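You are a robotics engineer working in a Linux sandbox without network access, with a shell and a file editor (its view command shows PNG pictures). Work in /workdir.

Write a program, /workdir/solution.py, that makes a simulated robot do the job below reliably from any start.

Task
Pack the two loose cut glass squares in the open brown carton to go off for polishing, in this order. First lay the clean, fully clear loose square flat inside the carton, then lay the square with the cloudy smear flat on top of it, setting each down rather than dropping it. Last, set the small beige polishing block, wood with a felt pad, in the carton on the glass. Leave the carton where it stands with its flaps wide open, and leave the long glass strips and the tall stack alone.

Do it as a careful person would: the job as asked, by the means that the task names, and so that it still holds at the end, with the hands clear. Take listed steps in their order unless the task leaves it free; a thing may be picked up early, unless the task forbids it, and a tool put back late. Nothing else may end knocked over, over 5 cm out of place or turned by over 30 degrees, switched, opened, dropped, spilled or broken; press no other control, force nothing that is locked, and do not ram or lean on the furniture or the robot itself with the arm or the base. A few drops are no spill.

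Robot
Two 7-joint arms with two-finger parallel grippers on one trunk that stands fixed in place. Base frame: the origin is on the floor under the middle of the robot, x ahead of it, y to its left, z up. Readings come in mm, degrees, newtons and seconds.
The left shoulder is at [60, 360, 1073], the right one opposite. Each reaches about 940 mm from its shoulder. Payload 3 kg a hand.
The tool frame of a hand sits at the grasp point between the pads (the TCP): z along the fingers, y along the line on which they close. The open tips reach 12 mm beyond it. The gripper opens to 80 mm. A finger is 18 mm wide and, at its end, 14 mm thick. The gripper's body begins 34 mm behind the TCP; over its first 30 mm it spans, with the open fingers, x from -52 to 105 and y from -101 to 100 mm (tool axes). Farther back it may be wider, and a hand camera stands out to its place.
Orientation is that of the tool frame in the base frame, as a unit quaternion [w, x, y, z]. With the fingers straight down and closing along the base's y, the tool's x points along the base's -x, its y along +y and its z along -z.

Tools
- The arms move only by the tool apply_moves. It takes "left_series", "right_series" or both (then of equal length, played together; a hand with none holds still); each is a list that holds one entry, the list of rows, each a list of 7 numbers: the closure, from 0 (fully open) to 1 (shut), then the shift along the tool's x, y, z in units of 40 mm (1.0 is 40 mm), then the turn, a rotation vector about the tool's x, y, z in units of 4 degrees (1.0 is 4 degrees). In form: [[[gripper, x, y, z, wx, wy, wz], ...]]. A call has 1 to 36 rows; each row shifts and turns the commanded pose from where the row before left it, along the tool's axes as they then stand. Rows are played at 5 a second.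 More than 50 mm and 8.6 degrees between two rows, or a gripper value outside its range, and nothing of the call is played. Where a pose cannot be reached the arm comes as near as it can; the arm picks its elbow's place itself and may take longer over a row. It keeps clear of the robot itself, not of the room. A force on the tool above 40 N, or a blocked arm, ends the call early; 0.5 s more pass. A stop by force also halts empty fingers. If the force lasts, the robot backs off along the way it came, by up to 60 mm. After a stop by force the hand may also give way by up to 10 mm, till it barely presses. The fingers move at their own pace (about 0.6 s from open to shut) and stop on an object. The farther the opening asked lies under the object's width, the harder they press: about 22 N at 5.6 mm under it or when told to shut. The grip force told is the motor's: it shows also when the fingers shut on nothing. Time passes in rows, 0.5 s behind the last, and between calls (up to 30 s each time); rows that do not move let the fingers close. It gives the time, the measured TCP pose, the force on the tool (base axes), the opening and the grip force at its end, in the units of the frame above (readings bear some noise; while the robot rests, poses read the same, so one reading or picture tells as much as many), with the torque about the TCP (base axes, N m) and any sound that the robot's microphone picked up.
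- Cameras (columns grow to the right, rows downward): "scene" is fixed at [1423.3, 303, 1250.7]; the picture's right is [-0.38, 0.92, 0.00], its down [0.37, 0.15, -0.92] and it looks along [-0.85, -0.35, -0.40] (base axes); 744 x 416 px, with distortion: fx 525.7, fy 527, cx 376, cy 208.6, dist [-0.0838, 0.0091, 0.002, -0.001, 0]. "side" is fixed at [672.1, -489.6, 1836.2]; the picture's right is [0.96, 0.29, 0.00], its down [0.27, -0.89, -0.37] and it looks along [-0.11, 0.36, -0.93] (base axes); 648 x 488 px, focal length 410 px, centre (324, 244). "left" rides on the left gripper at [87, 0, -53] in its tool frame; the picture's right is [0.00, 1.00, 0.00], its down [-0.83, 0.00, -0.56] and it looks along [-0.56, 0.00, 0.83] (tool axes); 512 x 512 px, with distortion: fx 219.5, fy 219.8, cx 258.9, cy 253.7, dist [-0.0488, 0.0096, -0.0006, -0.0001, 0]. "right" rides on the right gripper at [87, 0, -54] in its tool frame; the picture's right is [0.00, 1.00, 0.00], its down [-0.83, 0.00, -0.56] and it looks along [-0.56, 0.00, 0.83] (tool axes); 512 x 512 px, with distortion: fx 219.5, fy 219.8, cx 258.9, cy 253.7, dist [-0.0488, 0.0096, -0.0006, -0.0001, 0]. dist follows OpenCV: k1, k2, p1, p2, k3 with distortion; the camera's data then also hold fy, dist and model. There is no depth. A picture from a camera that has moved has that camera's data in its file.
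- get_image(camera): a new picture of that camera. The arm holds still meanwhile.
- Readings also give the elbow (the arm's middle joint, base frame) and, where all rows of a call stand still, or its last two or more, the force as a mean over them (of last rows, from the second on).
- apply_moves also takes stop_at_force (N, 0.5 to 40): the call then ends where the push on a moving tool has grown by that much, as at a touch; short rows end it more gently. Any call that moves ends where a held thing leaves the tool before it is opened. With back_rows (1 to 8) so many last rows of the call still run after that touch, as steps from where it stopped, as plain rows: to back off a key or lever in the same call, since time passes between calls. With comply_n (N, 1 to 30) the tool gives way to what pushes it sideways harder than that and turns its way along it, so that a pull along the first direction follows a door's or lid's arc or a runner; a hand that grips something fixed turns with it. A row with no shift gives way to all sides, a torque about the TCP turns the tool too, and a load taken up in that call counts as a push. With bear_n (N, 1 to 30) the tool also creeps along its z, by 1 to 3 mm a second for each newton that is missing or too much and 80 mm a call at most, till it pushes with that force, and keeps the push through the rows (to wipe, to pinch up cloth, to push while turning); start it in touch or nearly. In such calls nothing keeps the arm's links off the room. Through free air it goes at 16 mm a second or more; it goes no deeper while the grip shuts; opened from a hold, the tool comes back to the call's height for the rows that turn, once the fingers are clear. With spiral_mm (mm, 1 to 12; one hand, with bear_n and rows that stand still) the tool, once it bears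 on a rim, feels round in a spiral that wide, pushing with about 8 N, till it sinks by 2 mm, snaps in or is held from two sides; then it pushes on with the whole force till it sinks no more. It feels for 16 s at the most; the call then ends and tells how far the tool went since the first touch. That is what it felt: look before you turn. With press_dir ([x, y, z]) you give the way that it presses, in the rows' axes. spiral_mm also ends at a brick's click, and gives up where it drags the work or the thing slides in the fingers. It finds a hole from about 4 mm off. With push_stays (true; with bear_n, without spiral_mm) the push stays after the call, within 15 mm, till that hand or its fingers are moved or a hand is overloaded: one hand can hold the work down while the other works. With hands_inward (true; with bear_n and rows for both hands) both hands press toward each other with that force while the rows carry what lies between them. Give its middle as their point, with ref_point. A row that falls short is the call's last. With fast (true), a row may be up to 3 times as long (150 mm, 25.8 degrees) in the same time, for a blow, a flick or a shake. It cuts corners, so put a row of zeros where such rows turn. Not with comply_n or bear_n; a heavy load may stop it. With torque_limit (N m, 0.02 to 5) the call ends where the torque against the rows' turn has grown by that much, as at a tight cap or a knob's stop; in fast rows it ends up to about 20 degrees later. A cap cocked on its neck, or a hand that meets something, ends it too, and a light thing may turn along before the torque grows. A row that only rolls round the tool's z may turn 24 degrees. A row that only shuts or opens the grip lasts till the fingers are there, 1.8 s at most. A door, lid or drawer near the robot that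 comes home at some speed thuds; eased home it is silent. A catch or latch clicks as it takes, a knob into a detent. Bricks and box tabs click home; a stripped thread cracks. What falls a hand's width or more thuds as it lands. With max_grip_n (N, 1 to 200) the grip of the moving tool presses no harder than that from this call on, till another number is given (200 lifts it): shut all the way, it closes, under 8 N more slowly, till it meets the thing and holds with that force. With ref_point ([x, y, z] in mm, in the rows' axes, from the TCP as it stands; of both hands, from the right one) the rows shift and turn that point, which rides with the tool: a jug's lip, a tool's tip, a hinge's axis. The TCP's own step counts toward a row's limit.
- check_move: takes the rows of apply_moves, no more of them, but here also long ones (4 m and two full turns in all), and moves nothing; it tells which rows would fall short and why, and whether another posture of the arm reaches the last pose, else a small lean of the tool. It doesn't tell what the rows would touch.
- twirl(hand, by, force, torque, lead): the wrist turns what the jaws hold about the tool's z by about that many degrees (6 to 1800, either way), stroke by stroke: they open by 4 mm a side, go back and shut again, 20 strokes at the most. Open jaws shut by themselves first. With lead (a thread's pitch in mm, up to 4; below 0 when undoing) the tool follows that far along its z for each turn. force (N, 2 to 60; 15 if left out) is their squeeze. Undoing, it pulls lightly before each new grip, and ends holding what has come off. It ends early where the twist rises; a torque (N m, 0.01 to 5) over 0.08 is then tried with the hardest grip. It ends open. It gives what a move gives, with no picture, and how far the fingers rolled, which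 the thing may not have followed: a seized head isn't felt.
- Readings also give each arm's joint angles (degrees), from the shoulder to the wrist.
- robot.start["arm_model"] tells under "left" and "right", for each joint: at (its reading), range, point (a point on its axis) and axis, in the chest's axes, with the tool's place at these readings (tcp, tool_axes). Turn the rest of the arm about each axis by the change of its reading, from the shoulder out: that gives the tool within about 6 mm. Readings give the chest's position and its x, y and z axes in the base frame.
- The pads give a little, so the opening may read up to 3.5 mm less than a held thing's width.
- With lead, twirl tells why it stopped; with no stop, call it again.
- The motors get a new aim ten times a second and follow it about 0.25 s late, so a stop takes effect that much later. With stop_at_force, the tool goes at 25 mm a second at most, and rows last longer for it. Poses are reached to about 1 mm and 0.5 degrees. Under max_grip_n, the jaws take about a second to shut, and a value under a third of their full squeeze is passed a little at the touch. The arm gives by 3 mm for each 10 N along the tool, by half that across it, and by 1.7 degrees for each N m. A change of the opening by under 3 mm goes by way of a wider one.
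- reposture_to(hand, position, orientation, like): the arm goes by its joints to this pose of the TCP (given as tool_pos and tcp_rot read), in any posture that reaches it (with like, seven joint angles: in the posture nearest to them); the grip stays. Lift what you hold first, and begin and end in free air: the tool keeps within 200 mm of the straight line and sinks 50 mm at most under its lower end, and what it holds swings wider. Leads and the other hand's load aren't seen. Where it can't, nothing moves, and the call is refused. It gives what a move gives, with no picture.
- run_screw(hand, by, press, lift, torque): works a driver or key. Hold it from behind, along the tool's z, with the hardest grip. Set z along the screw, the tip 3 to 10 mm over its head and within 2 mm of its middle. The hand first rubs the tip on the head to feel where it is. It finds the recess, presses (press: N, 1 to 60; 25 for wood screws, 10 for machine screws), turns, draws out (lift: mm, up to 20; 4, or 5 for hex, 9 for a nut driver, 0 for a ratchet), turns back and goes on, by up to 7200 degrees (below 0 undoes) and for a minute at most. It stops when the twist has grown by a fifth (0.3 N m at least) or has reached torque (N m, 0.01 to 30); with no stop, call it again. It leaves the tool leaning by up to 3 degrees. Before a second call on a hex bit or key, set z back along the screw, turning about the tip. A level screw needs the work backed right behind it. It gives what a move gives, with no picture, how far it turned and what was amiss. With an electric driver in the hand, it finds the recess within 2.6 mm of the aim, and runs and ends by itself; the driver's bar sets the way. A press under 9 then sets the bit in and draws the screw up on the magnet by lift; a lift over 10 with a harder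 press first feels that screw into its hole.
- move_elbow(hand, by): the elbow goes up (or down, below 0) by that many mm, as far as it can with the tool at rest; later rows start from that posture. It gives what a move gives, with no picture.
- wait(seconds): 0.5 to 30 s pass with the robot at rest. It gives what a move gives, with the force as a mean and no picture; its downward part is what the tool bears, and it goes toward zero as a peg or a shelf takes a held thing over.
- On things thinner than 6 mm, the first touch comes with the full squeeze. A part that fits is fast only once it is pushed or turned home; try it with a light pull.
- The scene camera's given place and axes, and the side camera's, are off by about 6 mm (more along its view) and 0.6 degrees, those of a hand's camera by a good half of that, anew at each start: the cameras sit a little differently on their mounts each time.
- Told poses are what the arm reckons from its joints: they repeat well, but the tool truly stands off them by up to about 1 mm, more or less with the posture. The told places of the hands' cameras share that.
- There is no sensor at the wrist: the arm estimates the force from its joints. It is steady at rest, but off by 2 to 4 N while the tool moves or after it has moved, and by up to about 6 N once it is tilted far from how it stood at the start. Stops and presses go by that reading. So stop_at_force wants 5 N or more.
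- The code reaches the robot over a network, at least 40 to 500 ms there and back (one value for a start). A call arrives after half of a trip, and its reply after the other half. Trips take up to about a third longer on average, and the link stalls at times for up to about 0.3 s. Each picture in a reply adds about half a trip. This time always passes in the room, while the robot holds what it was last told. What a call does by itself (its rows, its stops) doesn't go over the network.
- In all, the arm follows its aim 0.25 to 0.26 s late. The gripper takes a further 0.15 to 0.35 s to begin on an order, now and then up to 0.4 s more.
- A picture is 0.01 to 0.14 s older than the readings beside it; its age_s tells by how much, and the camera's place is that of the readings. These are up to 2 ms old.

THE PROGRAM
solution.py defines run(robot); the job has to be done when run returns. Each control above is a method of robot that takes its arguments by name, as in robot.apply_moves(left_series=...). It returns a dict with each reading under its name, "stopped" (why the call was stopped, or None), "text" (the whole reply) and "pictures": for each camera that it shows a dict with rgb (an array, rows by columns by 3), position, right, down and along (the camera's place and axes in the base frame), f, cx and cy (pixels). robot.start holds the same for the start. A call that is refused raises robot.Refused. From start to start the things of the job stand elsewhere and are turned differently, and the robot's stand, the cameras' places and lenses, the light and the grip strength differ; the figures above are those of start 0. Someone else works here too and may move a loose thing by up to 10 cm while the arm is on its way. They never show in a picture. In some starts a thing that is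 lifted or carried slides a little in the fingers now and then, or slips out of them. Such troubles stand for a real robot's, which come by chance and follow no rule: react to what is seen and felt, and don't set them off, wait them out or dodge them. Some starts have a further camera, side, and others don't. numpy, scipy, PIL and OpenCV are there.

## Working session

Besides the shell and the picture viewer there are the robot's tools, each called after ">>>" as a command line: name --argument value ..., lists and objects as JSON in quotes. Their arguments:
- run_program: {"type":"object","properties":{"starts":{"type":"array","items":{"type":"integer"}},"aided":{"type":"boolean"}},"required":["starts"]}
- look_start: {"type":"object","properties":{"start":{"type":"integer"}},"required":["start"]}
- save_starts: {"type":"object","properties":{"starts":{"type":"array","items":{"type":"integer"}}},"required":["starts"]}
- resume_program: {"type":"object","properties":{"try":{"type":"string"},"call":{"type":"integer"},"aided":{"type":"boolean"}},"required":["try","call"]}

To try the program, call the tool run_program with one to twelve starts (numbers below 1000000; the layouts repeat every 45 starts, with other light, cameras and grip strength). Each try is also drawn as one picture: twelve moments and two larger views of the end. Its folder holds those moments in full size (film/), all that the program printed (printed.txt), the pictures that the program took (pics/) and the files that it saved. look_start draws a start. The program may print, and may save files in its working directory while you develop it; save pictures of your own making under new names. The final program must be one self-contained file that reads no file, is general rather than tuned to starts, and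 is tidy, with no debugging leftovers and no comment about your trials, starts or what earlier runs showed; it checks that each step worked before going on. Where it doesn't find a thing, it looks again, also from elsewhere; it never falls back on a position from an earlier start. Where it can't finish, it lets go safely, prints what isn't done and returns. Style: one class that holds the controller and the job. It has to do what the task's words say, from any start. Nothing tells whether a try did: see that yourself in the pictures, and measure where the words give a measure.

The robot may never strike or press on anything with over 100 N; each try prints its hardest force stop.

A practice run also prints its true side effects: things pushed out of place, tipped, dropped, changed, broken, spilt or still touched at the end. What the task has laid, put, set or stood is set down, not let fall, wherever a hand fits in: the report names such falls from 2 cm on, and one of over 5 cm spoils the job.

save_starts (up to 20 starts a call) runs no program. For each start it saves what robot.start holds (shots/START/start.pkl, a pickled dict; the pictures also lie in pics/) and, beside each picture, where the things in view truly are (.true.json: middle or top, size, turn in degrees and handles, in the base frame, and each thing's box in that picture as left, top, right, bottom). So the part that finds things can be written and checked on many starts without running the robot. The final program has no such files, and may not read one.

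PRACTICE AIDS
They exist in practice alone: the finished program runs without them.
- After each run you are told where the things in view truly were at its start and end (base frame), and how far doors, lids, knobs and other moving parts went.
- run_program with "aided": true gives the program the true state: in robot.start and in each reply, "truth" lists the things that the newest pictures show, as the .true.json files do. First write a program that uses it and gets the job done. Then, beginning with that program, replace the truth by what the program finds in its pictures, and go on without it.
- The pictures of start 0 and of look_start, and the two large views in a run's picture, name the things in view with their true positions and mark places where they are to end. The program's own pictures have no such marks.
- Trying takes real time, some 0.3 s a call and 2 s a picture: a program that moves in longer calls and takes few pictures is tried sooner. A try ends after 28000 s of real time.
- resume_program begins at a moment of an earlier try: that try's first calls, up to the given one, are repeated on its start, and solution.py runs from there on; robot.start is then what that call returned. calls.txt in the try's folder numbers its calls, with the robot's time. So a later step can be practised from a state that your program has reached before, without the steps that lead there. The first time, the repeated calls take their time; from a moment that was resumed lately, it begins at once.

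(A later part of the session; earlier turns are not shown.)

>>> resume_program --try "019_start45" --call 75 --aided true

```text
start 45: the program ran to its end; ended at 238 s after 78 calls; force stops 4, the hardest at 40 N; side effects: none; picture: runs/020_start45/film.png
truly, at the start (base frame, mm): single glass square middle [614.0, -262.0, 802.0], turned -36.0 degrees; small carton top [863.0, 113.0, 804.0], turned 36.0 degrees; smeared glass square middle [564.0, -499.0, 802.0], turned -70.0 degrees; felt polishing block middle [734.0, 287.0, 815.0], turned 80.0 degrees; carton back flap middle [806.0, 191.0, 886.0], turned to 150.0 degrees (shut 0.0, open 150.0); first square of the single glass strip middle [552.0, -47.0, 802.0], turned -91.0 degrees; second square of the single glass strip middle [661.0, -49.0, 802.0], turned -91.0 degrees; small carton middle [863.0, 113.0, 835.0], turned 36.0 degrees; third square of the single glass strip middle [770.0, -51.0, 802.0], turned -91.0 degrees; first square of the left glass strip middle [806.0, -388.0, 802.0], turned -90.0 degrees; carton front flap middle [920.0, 35.0, 886.0], turned to 150.0 degrees (shut 0.0, open 150.0)
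truly, at the end (base frame, mm): single glass square middle [878.0, 121.0, 806.0], turned 36.0 degrees; small carton top [864.0, 114.0, 804.0], turned 36.0 degrees; smeared glass square middle [578.0, -404.0, 802.0], turned -70.0 degrees; felt polishing block middle [734.0, 287.0, 815.0], turned 80.0 degrees; first square of the left glass strip middle [806.0, -388.0, 802.0], turned -90.0 degrees; first square of the middle glass strip middle [806.0, -498.0, 802.0], turned -90.0 degrees; first square of the right glass strip middle [807.0, -608.0, 802.0], turned -90.0 degrees; second square of the left glass strip middle [915.0, -388.0, 802.0], turned -90.0 degrees; first square of the single glass strip middle [552.0, -47.0, 802.0], turned -91.0 degrees; second square of the middle glass strip middle [915.0, -497.0, 802.0], turned -90.0 degrees; second square of the single glass strip middle [661.0, -49.0, 802.0], turned -91.0 degrees; carton back flap middle [808.0, 192.0, 886.0], turned to 150.0 degrees (shut 0.0, open 150.0); third square of the single glass strip middle [770.0, -51.0, 802.0], turned -91.0 degrees; second square of the right glass strip middle [916.0, -607.0, 802.0], turned -90.0 degrees; first square of the short glass strip middle [824.0, -751.0, 802.0], turned -91.0 degrees
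truly, parts that move: carton back flap turns from 0 (shut) to 150 (open) degrees: 150 at the start, 150 to 150 on the way, 150 at the end; carton front flap turns from 0 (shut) to 150 (open) degrees: 150 at the start, 150 to 150 on the way, 150 at the end
0 62 (0, 60) 6 6 stopped in row 7 ( F [-2.1, 3.1, 1.7] T [-0.26, -0.12, -0.2] op 61.9 moved [ 1. 16.  0.]
0 62 (0, 60) 3 6 stopped in row 6 ( F [-0.9, 1.7, 1.7] T [-0.11, -0.08, 0.02] op 61.9 moved [2. 4. 0.]
0 62 (0, -60) 6 6 ok F [-3.0, 1.5, 14.7] T [-0.07, 0.19, -0.24] op 61.9 moved [  2. -57.   1.]
0 62 (40, 0) 6 6 ok F [-6.7, 1.1, 16.6] T [-0.17, -0.18, -0.09] op 61.9 moved [40.  0.  0.]
90 62 (0, 60) 6 6 ok F [-3.0, 0.2, 12.6] T [-0.01, -0.25, -0.09] op 61.9 moved [ 1. 60.  0.]
90 62 (0, -60) 6 6 ok F [-1.6, 3.1, 13.2] T [0.07, 0.14, -0.17] op 61.9 moved [  0. -60.   0.]
90 62 (-40, 0) 6 6 ok F [4.2, 0.4, 12.1] T [0.14, 0.08, -0.11] op 60.9 moved [-35.   0.   0.]
45 62 (0, 60) 6 6 ok F [-2.7, -5.4, 15.5] T [0.12, -0.11, -0.04] op 61.1 moved [ 1. 58. -1.]
0 20 (0, 60) 6 6 ok F [-0.7, -1.2, 14.9] T [-0.01, -0.12, 0.0] op 20.2 moved [ 1. 59.  1.]
0 62 (0, -60) 6 3 stopped in row 4 ( F [-3.0, -0.1, 2.4] T [-0.01, -0.12, -0.06] op 61.9 moved [ 0. -1.  0.]
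0 62 (0, 60) 6 3 stopped in row 7 ( F [-0.9, 0.8, 4.8] T [-0.04, -0.1, -0.15] op 61.9 moved [ 1. 16. -1.]
```

```bash
cd /workdir; cat build.sh; wc -l src/*; cat src/a_head.py src/b_ctl.py
```

```text
#!/bin/bash
# usage: build.sh tail-file
cd /workdir/src; cat a_head.py b_ctl.py c_plan.py $(ls d_*.py 2>/dev/null) e_job.py "$@" > ../solution.py; python3 -m py_compile ../solution.py
  167 src/a_head.py
  101 src/b_ctl.py
  247 src/c_plan.py
  119 src/d_see.py
  143 src/d_see2.py
  114 src/d_see3.py
  164 src/e_job.py
   80 src/z_aided.py
    5 src/z_blockonly.py
    1 src/z_none.py
   19 src/z_t1.py
   15 src/z_t2.py
 1175 total
"""Packs the clear glass square, the smeared one and the polishing block into the open carton.

A square is too wide to span and too thin to pick off the table. So the right hand slides it
till it overhangs the table's edge, and the left hand pinches it there, stands it in the carton
against an end wall and lowers its upper edge on one finger. Lengths are in mm, angles in degrees.
A spot is (x, y, yaw) on the table, a pose is (position, axes), a box is (centre, axes, half sizes).
"""
from itertools import combinations, product

import cv2
import numpy as np
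from scipy import ndimage
from scipy.optimize import least_squares
from scipy.spatial.transform import Rotation

HANDS = {'left': 1, 'right': -1}
X, Y, Z = np.eye(3)
DOWN = np.diag([-1.0, 1.0, -1.0])
LEVEL = np.column_stack([Y, Z, X])      # fingers ahead, closing vertically, camera on the left

CORNERS = np.array(list(product((-1.0, 1.0), repeat=3)))
AREA = (380.0, 1120.0, -760.0, 760.0)   # what the arms can reach: x from, x to, y from, y to

SIDE, PANE = 109.0, 5.0                 # a glass square
BLOCK = np.array([90.0, 55.0, 30.0])
CARTON = np.array([150.0, 134.0, 70.0])
STACK = np.array([112.0, 112.0, 176.0])
WALL, FLOOR, FLAP, FLAP_RISE = 5.0, 4.0, 66.5, 30.0

TIP = 12.0                              # the finger tips beyond the TCP
GAZE = np.array([-0.29, 0.0, 0.96])     # where a hand's camera has the freest view, in tool axes
FLANGE, WRIST, REACH = 207.0, 88.0, 714.0
ROLL_RANGE = (-201.0, 111.0)
PINCH_YAW = -10.0
PINCH_POSTURE = np.array([66.0, 30.0, 8.0, 122.0, -120.0, 79.0, 64.0])
OVERLOOKS = {'right': [(616, -197, 4, -50), (557, -300, 4, 0), (616, -453, 4, 50)],    # from the chest, and yaw
             'left': [(736, 197, 74, 50), (647, 330, 74, 0), (736, 463, 74, -50)]}


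def turn(axis, degrees):
    """Rotation matrices about an axis, for one angle or an array of them."""
    vectors = np.radians(np.asarray(degrees, float))[..., None] * axis
    return Rotation.from_rotvec(vectors.reshape(-1, 3)).as_matrix().reshape(vectors.shape + (3,))


def apply(axes, vector):
    return np.einsum('...ij,...j->...i', axes, vector)


def vec(*parts):
    return np.stack(np.broadcast_arrays(*parts), -1).astype(float)


def norm(vector):
    return np.linalg.norm(vector, axis=-1)


def wrap(degrees, period=360.0):
    return (degrees + period / 2) % period - period / 2


def heading(vector):
    return np.degrees(np.arctan2(vector[..., 1], vector[..., 0]))


def excess(value, limit):
    return np.maximum(0.0, value - limit)


def grid(area, step, height):
    return vec(np.arange(*area[:2], step)[:, None], np.arange(*area[2:], step), height)


def summit(three):
    """Where the parabola through three values peaks, from the middle one."""
    return (three[0] - three[2]) / (2 * (three[0] - 2 * three[1] + three[2]) - 1e-9)


def box(centre, size, axes=np.eye(3)):
    return np.asarray(centre, float), axes, np.asarray(size, float) / 2


def separation(first, second):
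    """The widest gap between two boxes along a separating axis; below zero where they overlap."""
    (centre_a, axes_a, a), (centre_b, axes_b, b) = first, second
    R = np.swapaxes(axes_a, -1, -2) @ axes_b
    t = np.einsum('...ji,...j->...i', axes_a, centre_b - centre_a)
    A, n, m = np.abs(R), [1, 2, 0], [2, 0, 1]
    faces = np.maximum(np.abs(t) - a - A @ b, np.abs(np.einsum('...ij,...i->...j', R, t)) - b - a @ A)
    edges = (np.abs(t[..., m, None] * R[..., n, :] - t[..., n, None] * R[..., m, :])
             - a[n, None] * A[..., m, :] - a[m, None] * A[..., n, :] - b[n] * A[..., m] - b[m] * A[..., n] - 1e-3)
    return np.maximum(faces.max(-1), (edges / np.sqrt(np.maximum(1 - R * R, 1e-8))).max((-1, -2)))


def clearance(position, axes, parts, obstacles):
    """The least gap, up to 25 mm, between obstacles and boxes that ride with an array of poses."""
    least = np.full(position.shape[:-1], 25.0)
    for offset, attitude, half in parts:
        centre, attitude = position + apply(axes, offset), axes @ attitude
        for other in obstacles:
            near = norm(excess(np.abs((centre - other[0]) @ other[1]), other[2])) - norm(half) < least
            if near.any():
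                least[near] = np.minimum(least[near], separation((centre[near], attitude[near], half), other))
    return least


def probes(parts, reaches):
    """Points just inside and just outside the edges of boxes."""
    inside, outside = [], []
    for (centre, axes, half), reach, axis in product(parts, reaches, np.eye(3, dtype=bool)):
        if half[axis] > 2:
            signs = CORNERS[CORNERS[:, axis][:, 0] > 0] * ~axis
            edges = (signs + np.linspace(-0.85, 0.85, 6)[:, None, None] * axis) * half
            inside.append(centre + (edges - signs * np.minimum(reach, half)) @ axes.T)
            outside.append(centre + (edges + signs * np.minimum(reach, half)) @ axes.T)
    return np.reshape(inside, (-1, 3)), np.reshape(outside, (-1, 3))


def carton_shape(thickness=2.0):
    """The carton's body and its two flaps, from the middle of its base."""
    parts = [box([0, 0, CARTON[2] / 2], CARTON)]
    for s in (1, -1):
        flap = turn(X, s * FLAP_RISE)
        parts.append(box([0, s * CARTON[1] / 2, CARTON[2]] + flap @ [0, s * FLAP / 2, 0], [CARTON[0], FLAP, thickness], flap))
    return parts


def square_grip(roll, lean, offset, bite):
    """The pose of a hand, in a square's frame, that pinches its near edge at an offset and bite deep."""
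    axes = turn(Z, lean) @ LEVEL @ turn(Z, roll)
    return vec(-SIDE / 2, offset, 0) + np.asarray(bite)[..., None] * axes[..., 2], axes


def hand_boxes(opening):
    """Palm, camera, wrist and fingers in the tool frame."""
    parts = [box([0, 0, -40.5], [44, 194, 13]), box([0, 0, -61], [54, 202, 28]), box([0, 0, -94], [64, 202, 38]),
             box([-36, 0, -64], [32, 32, 40]), box([92, 0, -62], [36, 36, 40]), box([60, 0, -92], [70, 24, 30]),
             box([0, 0, -190], [88, 88, 154])]
    for s in (1, -1):
        parts += [box(vec(0, s * (opening / 2 + 7), 3.5), [18, 14, 17]),
                  box(vec(0, s * (opening / 2 + 14.5), -16.8), [20, 12, 20], turn(X, 33 * s)),
                  box(vec(0, s * (opening / 2 + 18), -28), [21, 15, 12])]
    return parts


WOOD = [box([0, 0, 17.5], [89, 54, 21])]


def minimise(cost, bounds, size=40, rounds=35):
    """Differential evolution over a cost that takes one array for each parameter."""
    random = np.random.default_rng(0)
    low, high = np.array(bounds, float).T
    pool = random.uniform(low, high, (5 * size, len(low)))
    costs = cost(*pool.T)
    keep = np.argsort(costs)[:size]
    pool, costs = pool[keep], costs[keep]
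    for _ in range(rounds):
        a, b = random.integers(size, size=(2, size))
        leader = np.argsort(costs)[random.integers(size // 5, size=size)]
        trial = pool + random.uniform(0.4, 0.9, (size, 1)) * (pool[leader] - pool + pool[a] - pool[b])
        trial = np.clip(np.where(random.random(pool.shape) < 0.9, trial, pool), low, high)
        trial_costs = cost(*trial.T)
        better = trial_costs < costs
        pool[better], costs[better] = trial[better], trial_costs[better]
    return costs.min(), pool[costs.argmin()]



class Packer:
    """The controller and the job. A step that did not work raises a RuntimeError."""

    def __init__(self, robot):
        self.robot = robot
        self.readings = dict(robot.start)
        self.opening = {'left': 80.0, 'right': 80.0}
        self.chest = np.array(robot.start['chest position'])
        self.shoulder = {'left': self.chest + [60, 360, 0], 'right': self.chest + [60, -360, 0]}
        self.mount = {}
        self.balance = {'left': np.ones(3), 'right': np.ones(3)}
        self.top = self.edge = self.carton = self.block = self.stack = None
        self.squares = {}
        self.fixtures = []
        self.packed = []
        self.end = 0

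    # ------------------------------------------------------------------ moving

    def pose(self, hand):
        w, x, y, z = self.readings[hand + '_tcp_rot']
        return np.array(self.readings[hand + '_tool_pos'], float), Rotation.from_quat([x, y, z, w]).as_matrix()

    def call(self, control, **arguments):
        try:
            reply = getattr(self.robot, control)(**arguments)
        except self.robot.Refused as refusal:
            raise RuntimeError(f'{control} was refused: {refusal}')
        self.readings.update(reply)
        return reply

    def follow(self, hand, way, step=40.0, spin=7.0, rest=0, **options):
        """Goes through (position, axes, opening) points, None meaning unchanged. Tells whether a touch ended it."""
        position, axes = self.pose(hand)
        rows, poses = [], []
        for goal, goal_axes, opening in list(way) + [(None, None, None)] * rest:
            shift = np.zeros(3) if goal is None else goal - position
            twist = np.zeros(3) if goal_axes is None else Rotation.from_matrix(axes.T @ goal_axes).as_rotvec()
            self.opening[hand] = self.opening[hand] if opening is None else float(opening)
            count = max(1, int(np.ceil(max(norm(shift) / step, np.degrees(norm(twist)) / spin))))
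            for _ in range(count):
                rows.append(np.r_[1 - self.opening[hand] / 80, shift @ axes / count / 40, np.degrees(twist / count / 4)].tolist())
                position, axes = position + shift / count, axes @ Rotation.from_rotvec(twist / count).as_matrix()
                poses.append((position, axes))
        for first in range(0, len(rows), 36):
            stopped = self.call('apply_moves', **{hand + '_series': [rows[first:first + 36]]}, **options)['stopped']
            if stopped and 'stop_at_force' in options:
                return True
            if stopped:
                raise RuntimeError(f'the {hand} arm was {stopped}')
            (position, axes), (reached, attitude) = poses[:first + 36][-1], self.pose(hand)
            if norm(reached - position) > 15 or Rotation.from_matrix(attitude.T @ axes).magnitude() > 0.1:
                raise RuntimeError(f'the {hand} hand fell short of {position.round()}')
        return False

    def move(self, hand, position=None, axes=None, opening=None, **options):
        return self.follow(hand, [(position, axes, opening)], **options)

    def shift(self, hand, by, **options):
        return self.move(hand, self.pose(hand)[0] + by, **options)

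    def reposture(self, hand, position, axes, like):
        x, y, z, w = Rotation.from_matrix(axes).as_quat().tolist()
        reply = self.call('reposture_to', hand=hand, position=position.tolist(), orientation=[w, x, y, z], like=list(like))
        if reply['stopped']:
            raise RuntimeError(f'the {hand} arm was {reply["stopped"]}')

    def stretch(self, hand, position, axes):
        """How far the wrist must be from the shoulder for these poses, and the last joint's angle there."""
        offset = np.einsum('...ji,...j->...i', axes, self.shoulder[hand] - position) * [1, HANDS[hand], 1] + FLANGE * Z
        middle = np.mean(ROLL_RANGE)
        roll = np.clip(wrap(heading(offset) - middle) + middle, *ROLL_RANGE)
        return norm(offset - WRIST * apply(turn(Z, roll), X)), roll

    def drawn_in(self, hand, position, axes):
        """A point near this one, above the tallest thing on that side and well within reach."""
        height = self.chest[2] if self.top is None else self.top + (250 if hand == 'left' else 140)
        position = np.r_[position[:2], max(position[2], height)]
        inward = (self.shoulder[hand] - position) * [1, 1, 0]
        return position + 1.1 * inward / norm(inward) * excess(self.stretch(hand, position, axes)[0], REACH - 30)

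    def swing(self, hand, position, axes, opening=None):
        """Takes a hand high over the table to a pose, turning the way that its last joint allows."""
        poses = [self.pose(hand), (position, axes)]
        last_joints = [self.readings[hand + '_joint angles'][6], self.stretch(hand, position, axes)[1]]
        ends = []
        for (point, attitude), last_joint in zip(poses, last_joints):
            yaw = HANDS[hand] * last_joint + heading(point - self.shoulder[hand])
            yaw += wrap(heading(attitude[:, 1]) - 90 - yaw)
            lean = Rotation.from_matrix(turn(Z, -yaw) @ attitude @ DOWN).as_rotvec()
            ends.append(np.r_[point, yaw, lean])
        way = []
        for stage in np.linspace(*ends, 2 + int(abs(ends[1][3] - ends[0][3]) / 25)):
            attitude = turn(Z, stage[3]) @ Rotation.from_rotvec(stage[4:]).as_matrix() @ DOWN
            way.append((self.drawn_in(hand, stage[:3], attitude), attitude, None))
        self.follow(hand, way + [(position, axes, opening)], spin=8.4, rest=1)

    def park(self, hand):
        self.swing(hand, self.chest + [500, 330 * HANDS[hand] - 120, 20], DOWN, 80)
```

```bash
cd /workdir; cat src/c_plan.py src/d_see.py
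```

```text
    # ------------------------------------------------------------------ planning

    def on_table(self, spot, size):
        return box([spot[0], spot[1], self.top + size[2] / 2], size, turn(Z, spot[2]))

    def carton_boxes(self, spot):
        """Walls and flaps."""
        base, axes = np.array([spot[0], spot[1], self.top]), turn(Z, spot[2])
        length, width, height = CARTON
        parts = []
        for s in (1, -1):
            flap = axes @ turn(X, s * FLAP_RISE)
            parts += [box(base + axes @ [s * (length - WALL) / 2, 0, height / 2], [WALL, width, height], axes),
                      box(base + axes @ [0, s * (width - WALL) / 2, height / 2], [length, WALL, height], axes),
                      box(base + axes @ [0, s * width / 2, height] + flap @ [0, s * FLAP / 2, 0],
                          [length + 1, FLAP + 1, 6], flap)]
        return parts

    def obstacles(self, with_block=True):
        table = box([self.edge + 1000, 0, self.top - 50], [2000, 3000, 100])
        block = [self.on_table(self.block, BLOCK)] if with_block else []
        return [table] + self.carton_boxes(self.carton) + self.fixtures + block

    def laying_way(self, yaw, roll, lean, offset, bite, steep, slope, last, opening, short):
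        """Hand poses and openings that bring a square into the carton and lay it down.

        The square's foot points along yaw and comes to stand against the far wall (or short of it),
        steep degrees from flat. The fingers hold its upper edge as in square_grip. They open, and the
        edge rides on the lower pad, whose pitch goes to slope, till the square is last degrees from
        flat. The first three poses are above the carton, just inside it and standing on its floor.
        """
        lean, offset, bite, steep, slope, last, opening, short = (
            np.asarray(value, float)[..., None] for value in (lean, offset, bite, steep, slope, last, opening, short))
        t = np.r_[0, 0, 0, np.linspace(0, 1, 9)]
        pinched = np.arange(len(t)) < 3
        rise, back, flatter = (np.r_[a, b, np.zeros(len(t) - 2)] for a, b in ((80, 30), (25, 10), (12, 0)))
        released = steep - np.degrees((opening - PANE) / 2 / SIDE)
        tilt = np.radians(np.where(pinched, steep - flatter, released + (last - released) * t))
        pitch = turn(Y, steep - flatter + (slope - steep) * np.minimum(1, 1.6 * t))
        gap = np.where(pinched, PANE, opening)
        along_pad = -bite * np.maximum(0, 1 - 4 * t) + 9 * t ** 3
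        foot = CARTON[0] / 2 - WALL - PANE * np.sin(tilt) - back - short * (1 - t)
        upper_edge = vec(foot - SIDE * np.cos(tilt), offset, rise + SIDE * np.sin(tilt))
        axes = pitch @ turn(Z, lean) @ LEVEL @ turn(Z, roll)
        position = upper_edge + pitch[..., 2] * gap[..., None] / 2 - axes[..., 2] * along_pad[..., None]
        floor = np.r_[self.carton[:2], self.top + FLOOR + PANE * len(self.packed)]
        return floor + position @ turn(Z, yaw).T, turn(Z, yaw) @ axes, gap

    def plan_laying(self, yaws, rolls, grip=None):
        """The cost and the parameters of laying_way that let the square go lowest, with the hand clear and in reach."""
        obstacles, plans = self.obstacles(), []
        bounds = [(-35, 35), (-38, 38), (5, 14)] if grip is None else [(value, value) for value in grip]
        bounds += [(45, 75), (45, 64), (20, 44), (14, 60), (0, 10)]
        for yaw, roll in product(yaws, rolls):
            def cost(*values):
                lean, offset, bite, steep, slope, last, opening, short = values
                position, axes, gap = self.laying_way(yaw, roll, *values)
                room = clearance(position, axes, hand_boxes(gap), obstacles).min(-1)
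                stretch, last_joint = self.stretch('left', position, axes)
                unwound = np.abs(last_joint[:, 0] + 45 + roll / 2)
                total = (last + 5 * excess(2.5, room) + 3 * excess(stretch.max(-1), REACH) + 0.5 * short
                         + 0.03 * excess(stretch.max(-1), 690) + 0.3 * excess(slope, 60) + 0.05 * np.abs(steep - 68)
                         + 0.02 * np.abs(opening - 45) + roll / 120 + 0.01 * excess(unwound, 60)
                         + 20 * (roll > 0) * (last_joint[:, 0] > -120))
                if grip is None:
                    held = square_grip(roll, lean, offset, bite)
                    palm = clearance(*held, hand_boxes(0)[:6], [box([0, 0, 0], [SIDE, SIDE, PANE])])
                    on_table = -apply(turn(Z, PINCH_YAW - lean), held[0])[:, 0] - TIP - 9
                    total += (0.05 * np.abs(lean) + 0.05 * np.abs(offset) + 0.3 * (14 - bite) + excess(6, palm)
                              + excess(18, on_table))
                return total
            value, found = minimise(cost, bounds, rounds=45 if grip is None else 25)
            plans.append((value, (yaw, roll, *found)))
        value, best = min(plans)
        return value, dict(zip('yaw roll lean offset bite steep slope last opening short'.split(), best))

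    def pinch_pose(self, spot, plan):
        """The left hand's pose that takes the square at this spot, from the side that is nearest to the planned one."""
        yaw = PINCH_YAW - plan['lean']
        attitude = turn(Z, yaw + wrap(spot[2] - yaw, 90))
        position, axes = square_grip(plan['roll'], plan['lean'], plan['offset'], plan['bite'])
        return np.r_[spot[:2], self.top + PANE / 2] + attitude @ position, attitude @ axes

    def plan_slide(self, name, plan):
        """Spots along which to slide a square next: first, turning on the move, to before the edge, then straight over it."""
        start = self.squares[name]
        others = [self.on_table(spot, [SIDE, SIDE, PANE]) for other, spot in self.squares.items() if other != name]
        twist = wrap(PINCH_YAW - plan['lean'] - start[2], 90)
        t = np.linspace(0, 1, 7)[:, None]

        def room_along(points, yaws):
            return clearance(vec(points[..., 0], points[..., 1], self.top + 20), turn(Z, yaws),
                             [box([0, 0, 0], [SIDE, SIDE, 140])], others + self.fixtures)

        position, axes = self.pinch_pose(start, plan)
        spare = self.edge - position[0] - TIP * axes[0, 2] - 9 * abs(axes[0, 0]) - 8
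        if abs(twist) < 9 and -340 < start[1] < -105 and spare > -120:
            straight = start + t * X * (spare + 2 * np.sign(spare))
            room = room_along(straight, straight[:, 2])
            if -4 < spare < start[0] - self.edge - 8 and spare < 7:
                return None
            if room.min() > min(3, room[0] - 1):
                return straight

        def way(twist, via_x, via_y, gate_y):
            via, gate = vec(via_x, via_y)[..., None, :], vec(self.edge + 80, gate_y)[..., None, :]
            points = np.concatenate([start[:2] + t * (via - start[:2]), via + t[1:] * (gate - via)], -2)
            run = np.cumsum(norm(np.diff(points, axis=-2, prepend=points[..., :1, :])), -1)
            return points, start[2] + twist * np.minimum(1, run / (0.9 * run[..., -1:] + 1e-6)), run

        plans = []
        for twist in (twist, twist - np.copysign(90, twist)):
            def cost(*where):
                points, yaws, run = way(twist, *where)
                room = room_along(points, yaws)
                exit_room = room_along(points[:, -1] - [62, 0], yaws[:, -1])
                inside = points[..., 0] - np.abs(turn(Z, yaws)[..., 0, :]).sum(-1) * SIDE / 2 - self.edge
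                return (run[:, -1] + 30 * excess(np.minimum(20, room[:, :1] + 0.15 * run), room).max(-1)
                        + 10 * excess(np.minimum(10, inside[:, :1] + 0.7 * run), inside).max(-1) + 30 * excess(20, exit_room)
                        + 5 * excess(3 * abs(twist), run[:, -1]) + 0.5 * np.abs(where[2] + 200) + abs(twist)
                        + excess(-270, where[2]))
            value, found = minimise(cost, [(self.edge + 80, self.edge + 260), (-480, -80), (-330, -115)], rounds=25)
            plans.append((value, np.column_stack(way(twist, *found)[:2])))
        return min(plans, key=lambda entry: entry[0])[1]

    def carrying_way(self, stations, load, opening):
        """Hand poses through stations of a held thing's pose, each raised as far as it takes to stay clear.

        A station is (x, y, z, yaw, pitch); load is the thing's box in the tool frame.
        """
        offset, attitude, _ = load
        steps = [np.linspace(a, b, int(max(norm((b - a)[:3]) / 25, norm((b - a)[3:]) / 6)) + 2)[1:]
                 for a, b in zip(stations, stations[1:])]
        steps = np.concatenate(steps)
        axes = turn(Z, steps[:, 3]) @ turn(Y, steps[:, 4]) @ attitude.T
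        position = steps[:, :3] - axes @ offset
        rises = np.arange(0, 200, 10.0)
        room = clearance(position[:, None] + rises[:, None] * Z, np.repeat(axes[:, None], len(rises), 1),
                         hand_boxes(opening) + [load], self.obstacles(with_block=load[2][0] != BLOCK[0] / 2))
        needed = np.where(room < 16, rises + 10, 0).max(-1)
        index = np.arange(len(steps))
        rise = (needed - 20 * excess(np.abs(index - index[:, None]), 1)).max(-1)
        return position + rise[:, None] * Z, axes

    def block_grip(self, along, depth, pitch):
        """The hand's pose in the block's frame."""
        return vec(along, 0, BLOCK[2] / 2 - depth), turn(Y, pitch) @ DOWN

    def picking_way(self, spot, grip, end):
        """Hand poses from the grip on the block upward; end (0 or 180) tells which way round it is taken."""
        axes = turn(Z, spot[..., 2] + end)
        position = vec(spot[..., 0], spot[..., 1], self.top + BLOCK[2] / 2) + apply(axes, grip[0])
        position = position[..., None, :] + np.array([0, 30, 60, 100])[:, None] * Z
        return position, np.broadcast_to((axes @ grip[1])[..., None, :, :], position.shape + (3,))

    def picking_cost(self, spot, grip, end, margin=7):
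        position, axes = self.picking_way(spot, grip, end)
        obstacles = self.obstacles(with_block=False)[1:]
        room = clearance(position, axes, hand_boxes(78), obstacles).min(-1)
        column = clearance(vec(spot[:, 0], spot[:, 1], self.top + 80), turn(Z, spot[:, 2]),
                           [box([0, 0, 0], [BLOCK[0], BLOCK[1], 100])], obstacles)
        stretch, last_joint = self.stretch('left', position[..., :2, :], axes[..., :2, :, :])
        return (3 * excess(margin, np.minimum(room, column)) + 3 * excess(stretch.max(-1), REACH + 5 - margin)
                + 0.1 * excess(np.abs(last_joint[..., 0] + 45), 120))

    def setting_way(self, along, depth, pitch, ahead, aside, yaw, tip, rock, back_x, back_y):
        """Hand poses from the block touching the glass upward, the block's poses there, and how far it then settles."""
        carton = turn(Z, self.carton[2] + self.end)
        attitude = carton @ turn(Z, yaw) @ turn(Y, tip) @ turn(X, rock)
        height = np.abs(attitude[..., 2, :]) @ BLOCK / 2
        centre = np.r_[self.carton[:2], self.top + FLOOR + 2 * PANE] + apply(carton, vec(ahead, aside, height))
        centre = centre[..., None, :] + np.array([0, 0.3, 0.6, 1])[:, None] * vec(back_x, back_y, 80)[..., None, :]
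        attitude = np.broadcast_to(attitude[..., None, :, :], centre.shape + (3,))
        offset, axes = self.block_grip(along, depth, pitch)
        return (centre + apply(attitude, offset[..., None, :]), attitude @ axes[..., None, :, :],
                centre, attitude, height - BLOCK[2] / 2)

    def plan_setting(self, spot=None, grip=None):
        """The parameters of setting_way that leave the block least to settle. With spot, it must be pickable there."""
        obstacles = self.obstacles(with_block=False) + [self.on_table(self.carton, [140, 124, FLOOR + 2 * PANE])]

        def cost(*values):
            along, depth, pitch, ahead, aside, _, _, rock, back_x, back_y = values
            position, axes, centre, attitude, settle = self.setting_way(*values)
            room = np.minimum(clearance(position, axes, hand_boxes(BLOCK[1] + 9), obstacles),
                              clearance(centre, attitude, [box([0, 0, 0], BLOCK)], obstacles[1:-1]) - 1.5).min(-1)
            stretch, last_joint = self.stretch('left', position, axes)
            offset, grip_axes = self.block_grip(along, depth, pitch)
            palm = clearance(offset, grip_axes, hand_boxes(0)[:5], [box([0, 0, 0], BLOCK), box(-59 * Z, [600, 600, 100])])
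            total = (settle + 5 * excess(3, np.minimum(room, palm)) + 3 * excess(stretch.max(-1), REACH)
                     + 0.03 * excess(stretch.max(-1), 690) + 0.6 * excess(5, depth) + 0.03 * np.abs(pitch)
                     + 0.05 * np.abs(along) + 0.2 * np.abs(rock) + 0.03 * np.hypot(ahead - 8, aside)
                     + 0.02 * np.hypot(back_x, back_y) + 0.02 * excess(np.abs(last_joint[:, 0] + 45), 100))
            if spot is not None:
                total += np.minimum(*(self.picking_cost(np.tile(spot, (len(along), 1)), (offset, grip_axes), end)
                                      for end in (0, 180)))
            return total

        held = [(-32, 32), (1, 9), (-35, 50)] if grip is None else [(value, value) for value in grip]
        rest = [(-32, 32), (-12, 12), (-50, 20), (-40, 40)]
        return min((minimise(cost, held + [(-18, 30), (-25, 25), (yaw - 35, yaw + 35)] + rest, 50, 80)
                    for yaw in range(30, 360, 60)), key=lambda entry: entry[0])

    def plan_block_slide(self, grip):
        """Hand positions, attitude and opening with which to draw the block to where this grip can take it.

        Both finger tips press on it; where there is no room for that, one finger of the open, tilted hand does.
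        """
        obstacles = self.obstacles(with_block=False)
        centre, attitude, _ = self.on_table(self.block, BLOCK)
        t = np.linspace(0, 1, 7)[:, None]

        def way(opening, along, across, yaw, pitch, roll, via_x, via_y, end_x, end_y):
            via, end = vec(via_x, via_y, 0)[..., None, :], vec(end_x, end_y, 0)[..., None, :]
            shifts = np.concatenate([t * via, via + t[1:] * end], -2)
            axes = turn(Z, yaw) @ turn(X, roll) @ turn(Y, pitch) @ DOWN
            lowest = -np.tanh(40 * axes[..., 2, :]) * vec(9, opening / 2 + 14, TIP)
            position = centre + apply(attitude, vec(along, across, BLOCK[2] / 2)) - apply(axes, lowest)
            return position[..., None, :] + shifts, axes, shifts

        def cost(opening, along, across, yaw, pitch, roll, *legs):
            position, axes, shifts = way(opening, along, across, yaw, pitch, roll, *legs)
            position = np.concatenate([position, position[:, :1] + 50 * Z], 1)
            axes = np.broadcast_to(axes[:, None], position.shape + (3,))
            room = clearance(position, axes, hand_boxes(opening[0]), obstacles)
            lane = clearance(centre + shifts, np.broadcast_to(attitude, shifts.shape + (3,)),
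                             [box([0, 0, 0], BLOCK)], obstacles[1:])
            stretch, last_joint = self.stretch('left', position, axes)
            picking = np.minimum(*(self.picking_cost(self.block + shifts[:, -1], grip, end, 18) for end in (0, 180)))
            return (0.3 * picking + 3 * excess(6, room.min(-1)) + 0.3 * excess(20, room).mean(-1)
                    + 3 * excess(np.minimum(20, lane[:, :1] + 0.2 * norm(shifts)), lane).max(-1)
                    + 3 * excess(stretch.max(-1), REACH) + excess(self.edge + 80, centre[0] + shifts[..., 0]).max(-1)
                    + 0.02 * (np.hypot(*legs[:2]) + np.hypot(*legs[2:])) + 0.05 * np.hypot(pitch, roll)
                    + 0.1 * np.hypot(along, across) + opening / 20 + 0.02 * excess(np.abs(last_joint[:, 0] + 45), 80))

        touches, plans = [], []
        for opening, rolls, across in ((10, (0, 0), (0, 0)), (80, (4, 35), (-14, 14)), (80, (-35, -4), (-14, 14))):
            for yaw in (0, 90, 180, 270):
                bounds = np.array([(opening,) * 2, (-33, 33), across, (yaw - 50, yaw + 50), (-45, 50), rolls])
                touches.append((*minimise(cost, [*bounds] + [(0, 0)] * 4, 30, 30), bounds))
        for _, found, bounds in sorted(touches, key=lambda entry: entry[0])[:4]:
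            near = np.clip(found[:6, None] + [-8, 8], bounds[:, :1], bounds[:, 1:])
            plans.append(minimise(cost, [*near] + [(-200, 60), (-180, 180)] * 2, 50, 60))
        value, found = min(plans, key=lambda entry: entry[0])
        position, axes, _ = way(*found)
        return position[::6], axes, found[0]

    # ------------------------------------------------------------------ cameras

    def look(self, hand):
        picture = self.call('get_image', camera=hand)['pictures'][hand]
        position, axes = self.pose(hand)
        told = np.column_stack([picture['right'], picture['down'], picture['along']])
        self.mount.setdefault(hand, ((picture['position'] - position) @ axes, axes.T @ told))
        return self.with_maps(dict(picture, hand=hand, pose=(position, axes), opening=self.readings[hand + '_opening']))

    def with_maps(self, view):
        """Adds the maps that things are found in. Most are blank where the hand itself shows."""
        red, green, blue = cv2.split((view['rgb'] * self.balance[view['hand']]).astype(np.float32) + 6)
        grey = (red + green + blue) / 3
        teal, yellow = (green - red) / grey, (green - blue) / grey
        shown = np.ones_like(grey)
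        shown[int(0.77 * len(grey)):] = np.nan
        self.blank(view, shown, hand_boxes(view['opening'])[-6:], *view['pose'], 4)
        return dict(view, whole=np.log(grey), green=np.clip(teal / 0.25, 0, 1), band=green - red,
                    grey=np.log(grey) * shown, teal=teal * shown, yellow=yellow * shown,
                    brown=np.clip(np.minimum((yellow - teal) / 0.5, yellow / 0.2), 0, 1) * shown)

    def blank(self, view, values, parts, position, axes, margin):
        for centre, attitude, half in parts:
            corners = self.project(view, position + (centre + CORNERS * (half + margin) @ attitude.T) @ axes.T)
            cv2.fillConvexPoly(values, cv2.convexHull(corners.astype(np.int32)), np.nan)

    def camera(self, view):
        (position, axes), (offset, attitude) = view['pose'], self.mount[view['hand']]
        return position + axes @ offset, axes @ attitude

    def project(self, view, points):
        position, axes = self.camera(view)
        local = ((points - position) @ axes).astype(np.float32)
        x, y = np.clip(np.moveaxis(local[..., :2] / np.maximum(local[..., 2:], 1e-3), -1, 0), -3, 3)
        k1, k2, p1, p2, k3 = map(float, view.get('dist', [0] * 5))
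        r = x * x + y * y
        gain = 1 + r * (k1 + r * (k2 + r * k3)) + 2 * p1 * y + 2 * p2 * x
        return np.stack([view['f'] * (x * gain + p2 * r) + view['cx'],
                         view.get('fy', view['f']) * (y * gain + p1 * r) + view['cy']], -1)

    def sample(self, view, name, points):
        """A map's values where these points show; not a number where they don't."""
        pixels = self.project(view, points)
        rows = pixels.reshape(len(pixels), -1, 2)
        return cv2.remap(view[name], rows, None, cv2.INTER_LINEAR, borderValue=np.nan).reshape(pixels.shape[:-1])

    def texture(self, view, points):
        """The fine pattern of brightness at a grid of points, with even contrast."""
        values = self.sample(view, 'grey', points)
        detail = cv2.GaussianBlur(values, (7, 7), 0.8) - cv2.blur(np.nan_to_num(values), (7, 7))
        return detail / np.sqrt(cv2.GaussianBlur(np.nan_to_num(detail) ** 2, None, 4) + 1e-5)

    def match_texture(self, views):
        """For pairs of views, the rays (in camera axes) that meet at the same bits of the table."""
        points = grid(AREA, 1.5, self.top)
        matches = []
        for (a, first), (b, second) in combinations([(view, self.texture(view, points)) for view in views], 2):
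            pairs = []
            for i, j in product(*(range(30, size - 30, 24) for size in first.shape)):
                patch, field = first[i - 18:i + 19, j - 18:j + 19], second[i - 28:i + 29, j - 28:j + 29]
                if np.isnan(patch).any() or np.isnan(field).any():
                    continue
                scores = cv2.matchTemplate(field, patch, cv2.TM_CCOEFF_NORMED)
                u, v = np.unravel_index(scores.argmax(), scores.shape)
                if scores[u, v] > 0.4 and 0 < min(u, v) and max(u, v) < 20:
                    offset = [u + summit(scores[u - 1:u + 2, v]) - 10, v + summit(scores[u, v - 1:v + 2]) - 10, 0]
                    pairs.append([points[i, j], points[i, j] + 1.5 * np.array(offset)])
            if pairs:
                matches.append([(view, (seen - self.camera(view)[0]) @ self.camera(view)[1])
                                for view, seen in zip((a, b), np.swapaxes(pairs, 0, 1))])
        return matches

    def place_camera(self, view):
        """Finds where a camera sits from the outer edges and the tips of its open hand's dark pads."""
        sides, ones = np.array([[1], [-1]]), np.ones(8)
        edges = np.concatenate([vec(9, 48.9 * sides, np.linspace(-3, 6, 8)), vec(9, sides * np.linspace(42.5, 47, 8), 8.9)])
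        outward = np.concatenate([vec(0, sides * ones, 0), vec(0, 0 * sides, ones)])
        position, axes = view['pose']

        def cost(*shift):
            points = edges - vec(*shift)[:, None, None]
            return sum(-np.sign(reach) * self.sample(view, 'whole', position + (points + reach * outward) @ axes.T).mean((1, 2))
                       for reach in (-1.4, -0.6, 0.6, 1.4))
        return minimise(cost, [(-11, 11)] * 3, 60, 40)[1]

    def calibrate(self, views):
        """Finds the table's height, as the level at which the views agree, and how the cameras sit on their mounts."""
        def agreement(height):
            textures = [self.texture(view, grid(AREA, 5, height)) for view in views]
            return sum(np.nansum(a * b) for a, b in combinations(textures, 2))

        def misfit(values):
            self.top = values[6]
            for hand, twist in zip(HANDS, values[:6].reshape(2, 3)):
                self.mount[hand] = self.mount[hand][0], before[hand][1] @ Rotation.from_rotvec(np.radians(twist)).as_matrix()
            parts = [values[:6]]
            for pair in matches:
                ends = []
                for view, rays in pair:
                    position, axes = self.camera(view)
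                    rays = rays @ axes.T
                    ends.append(position + rays * (self.top - position[2]) / rays[:, 2:])
                parts.append((ends[0] - ends[1])[:, :2].ravel())
            return np.concatenate(parts)

        for first in (True, False):
            for hand in HANDS:
                shift = np.median([self.place_camera(view) for view in views if view['hand'] == hand], 0)
                self.mount[hand] = self.mount[hand][0] + shift, self.mount[hand][1]
            if first:
                self.top = max(self.shoulder['left'][2] - np.arange(150, 450, 5.0), key=agreement)
            before, matches = dict(self.mount), self.match_texture(views)
            if sum(len(pair[0][1]) for pair in matches) < 100:
                raise RuntimeError('the table was not found')
            misfit(least_squares(misfit, np.r_[np.zeros(6), self.top], loss='soft_l1', f_scale=0.8).x)
        for hand in HANDS:
            tints = np.array([[view[name][::4, ::4] for view in views if view['hand'] == hand] for name in ('teal', 'yellow')])
            teal, yellow = np.median(tints[:, np.abs(tints).max(0) < 0.12], -1)
            self.balance[hand] = self.balance[hand] * [1 + teal, 1, 1 + yellow]
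```

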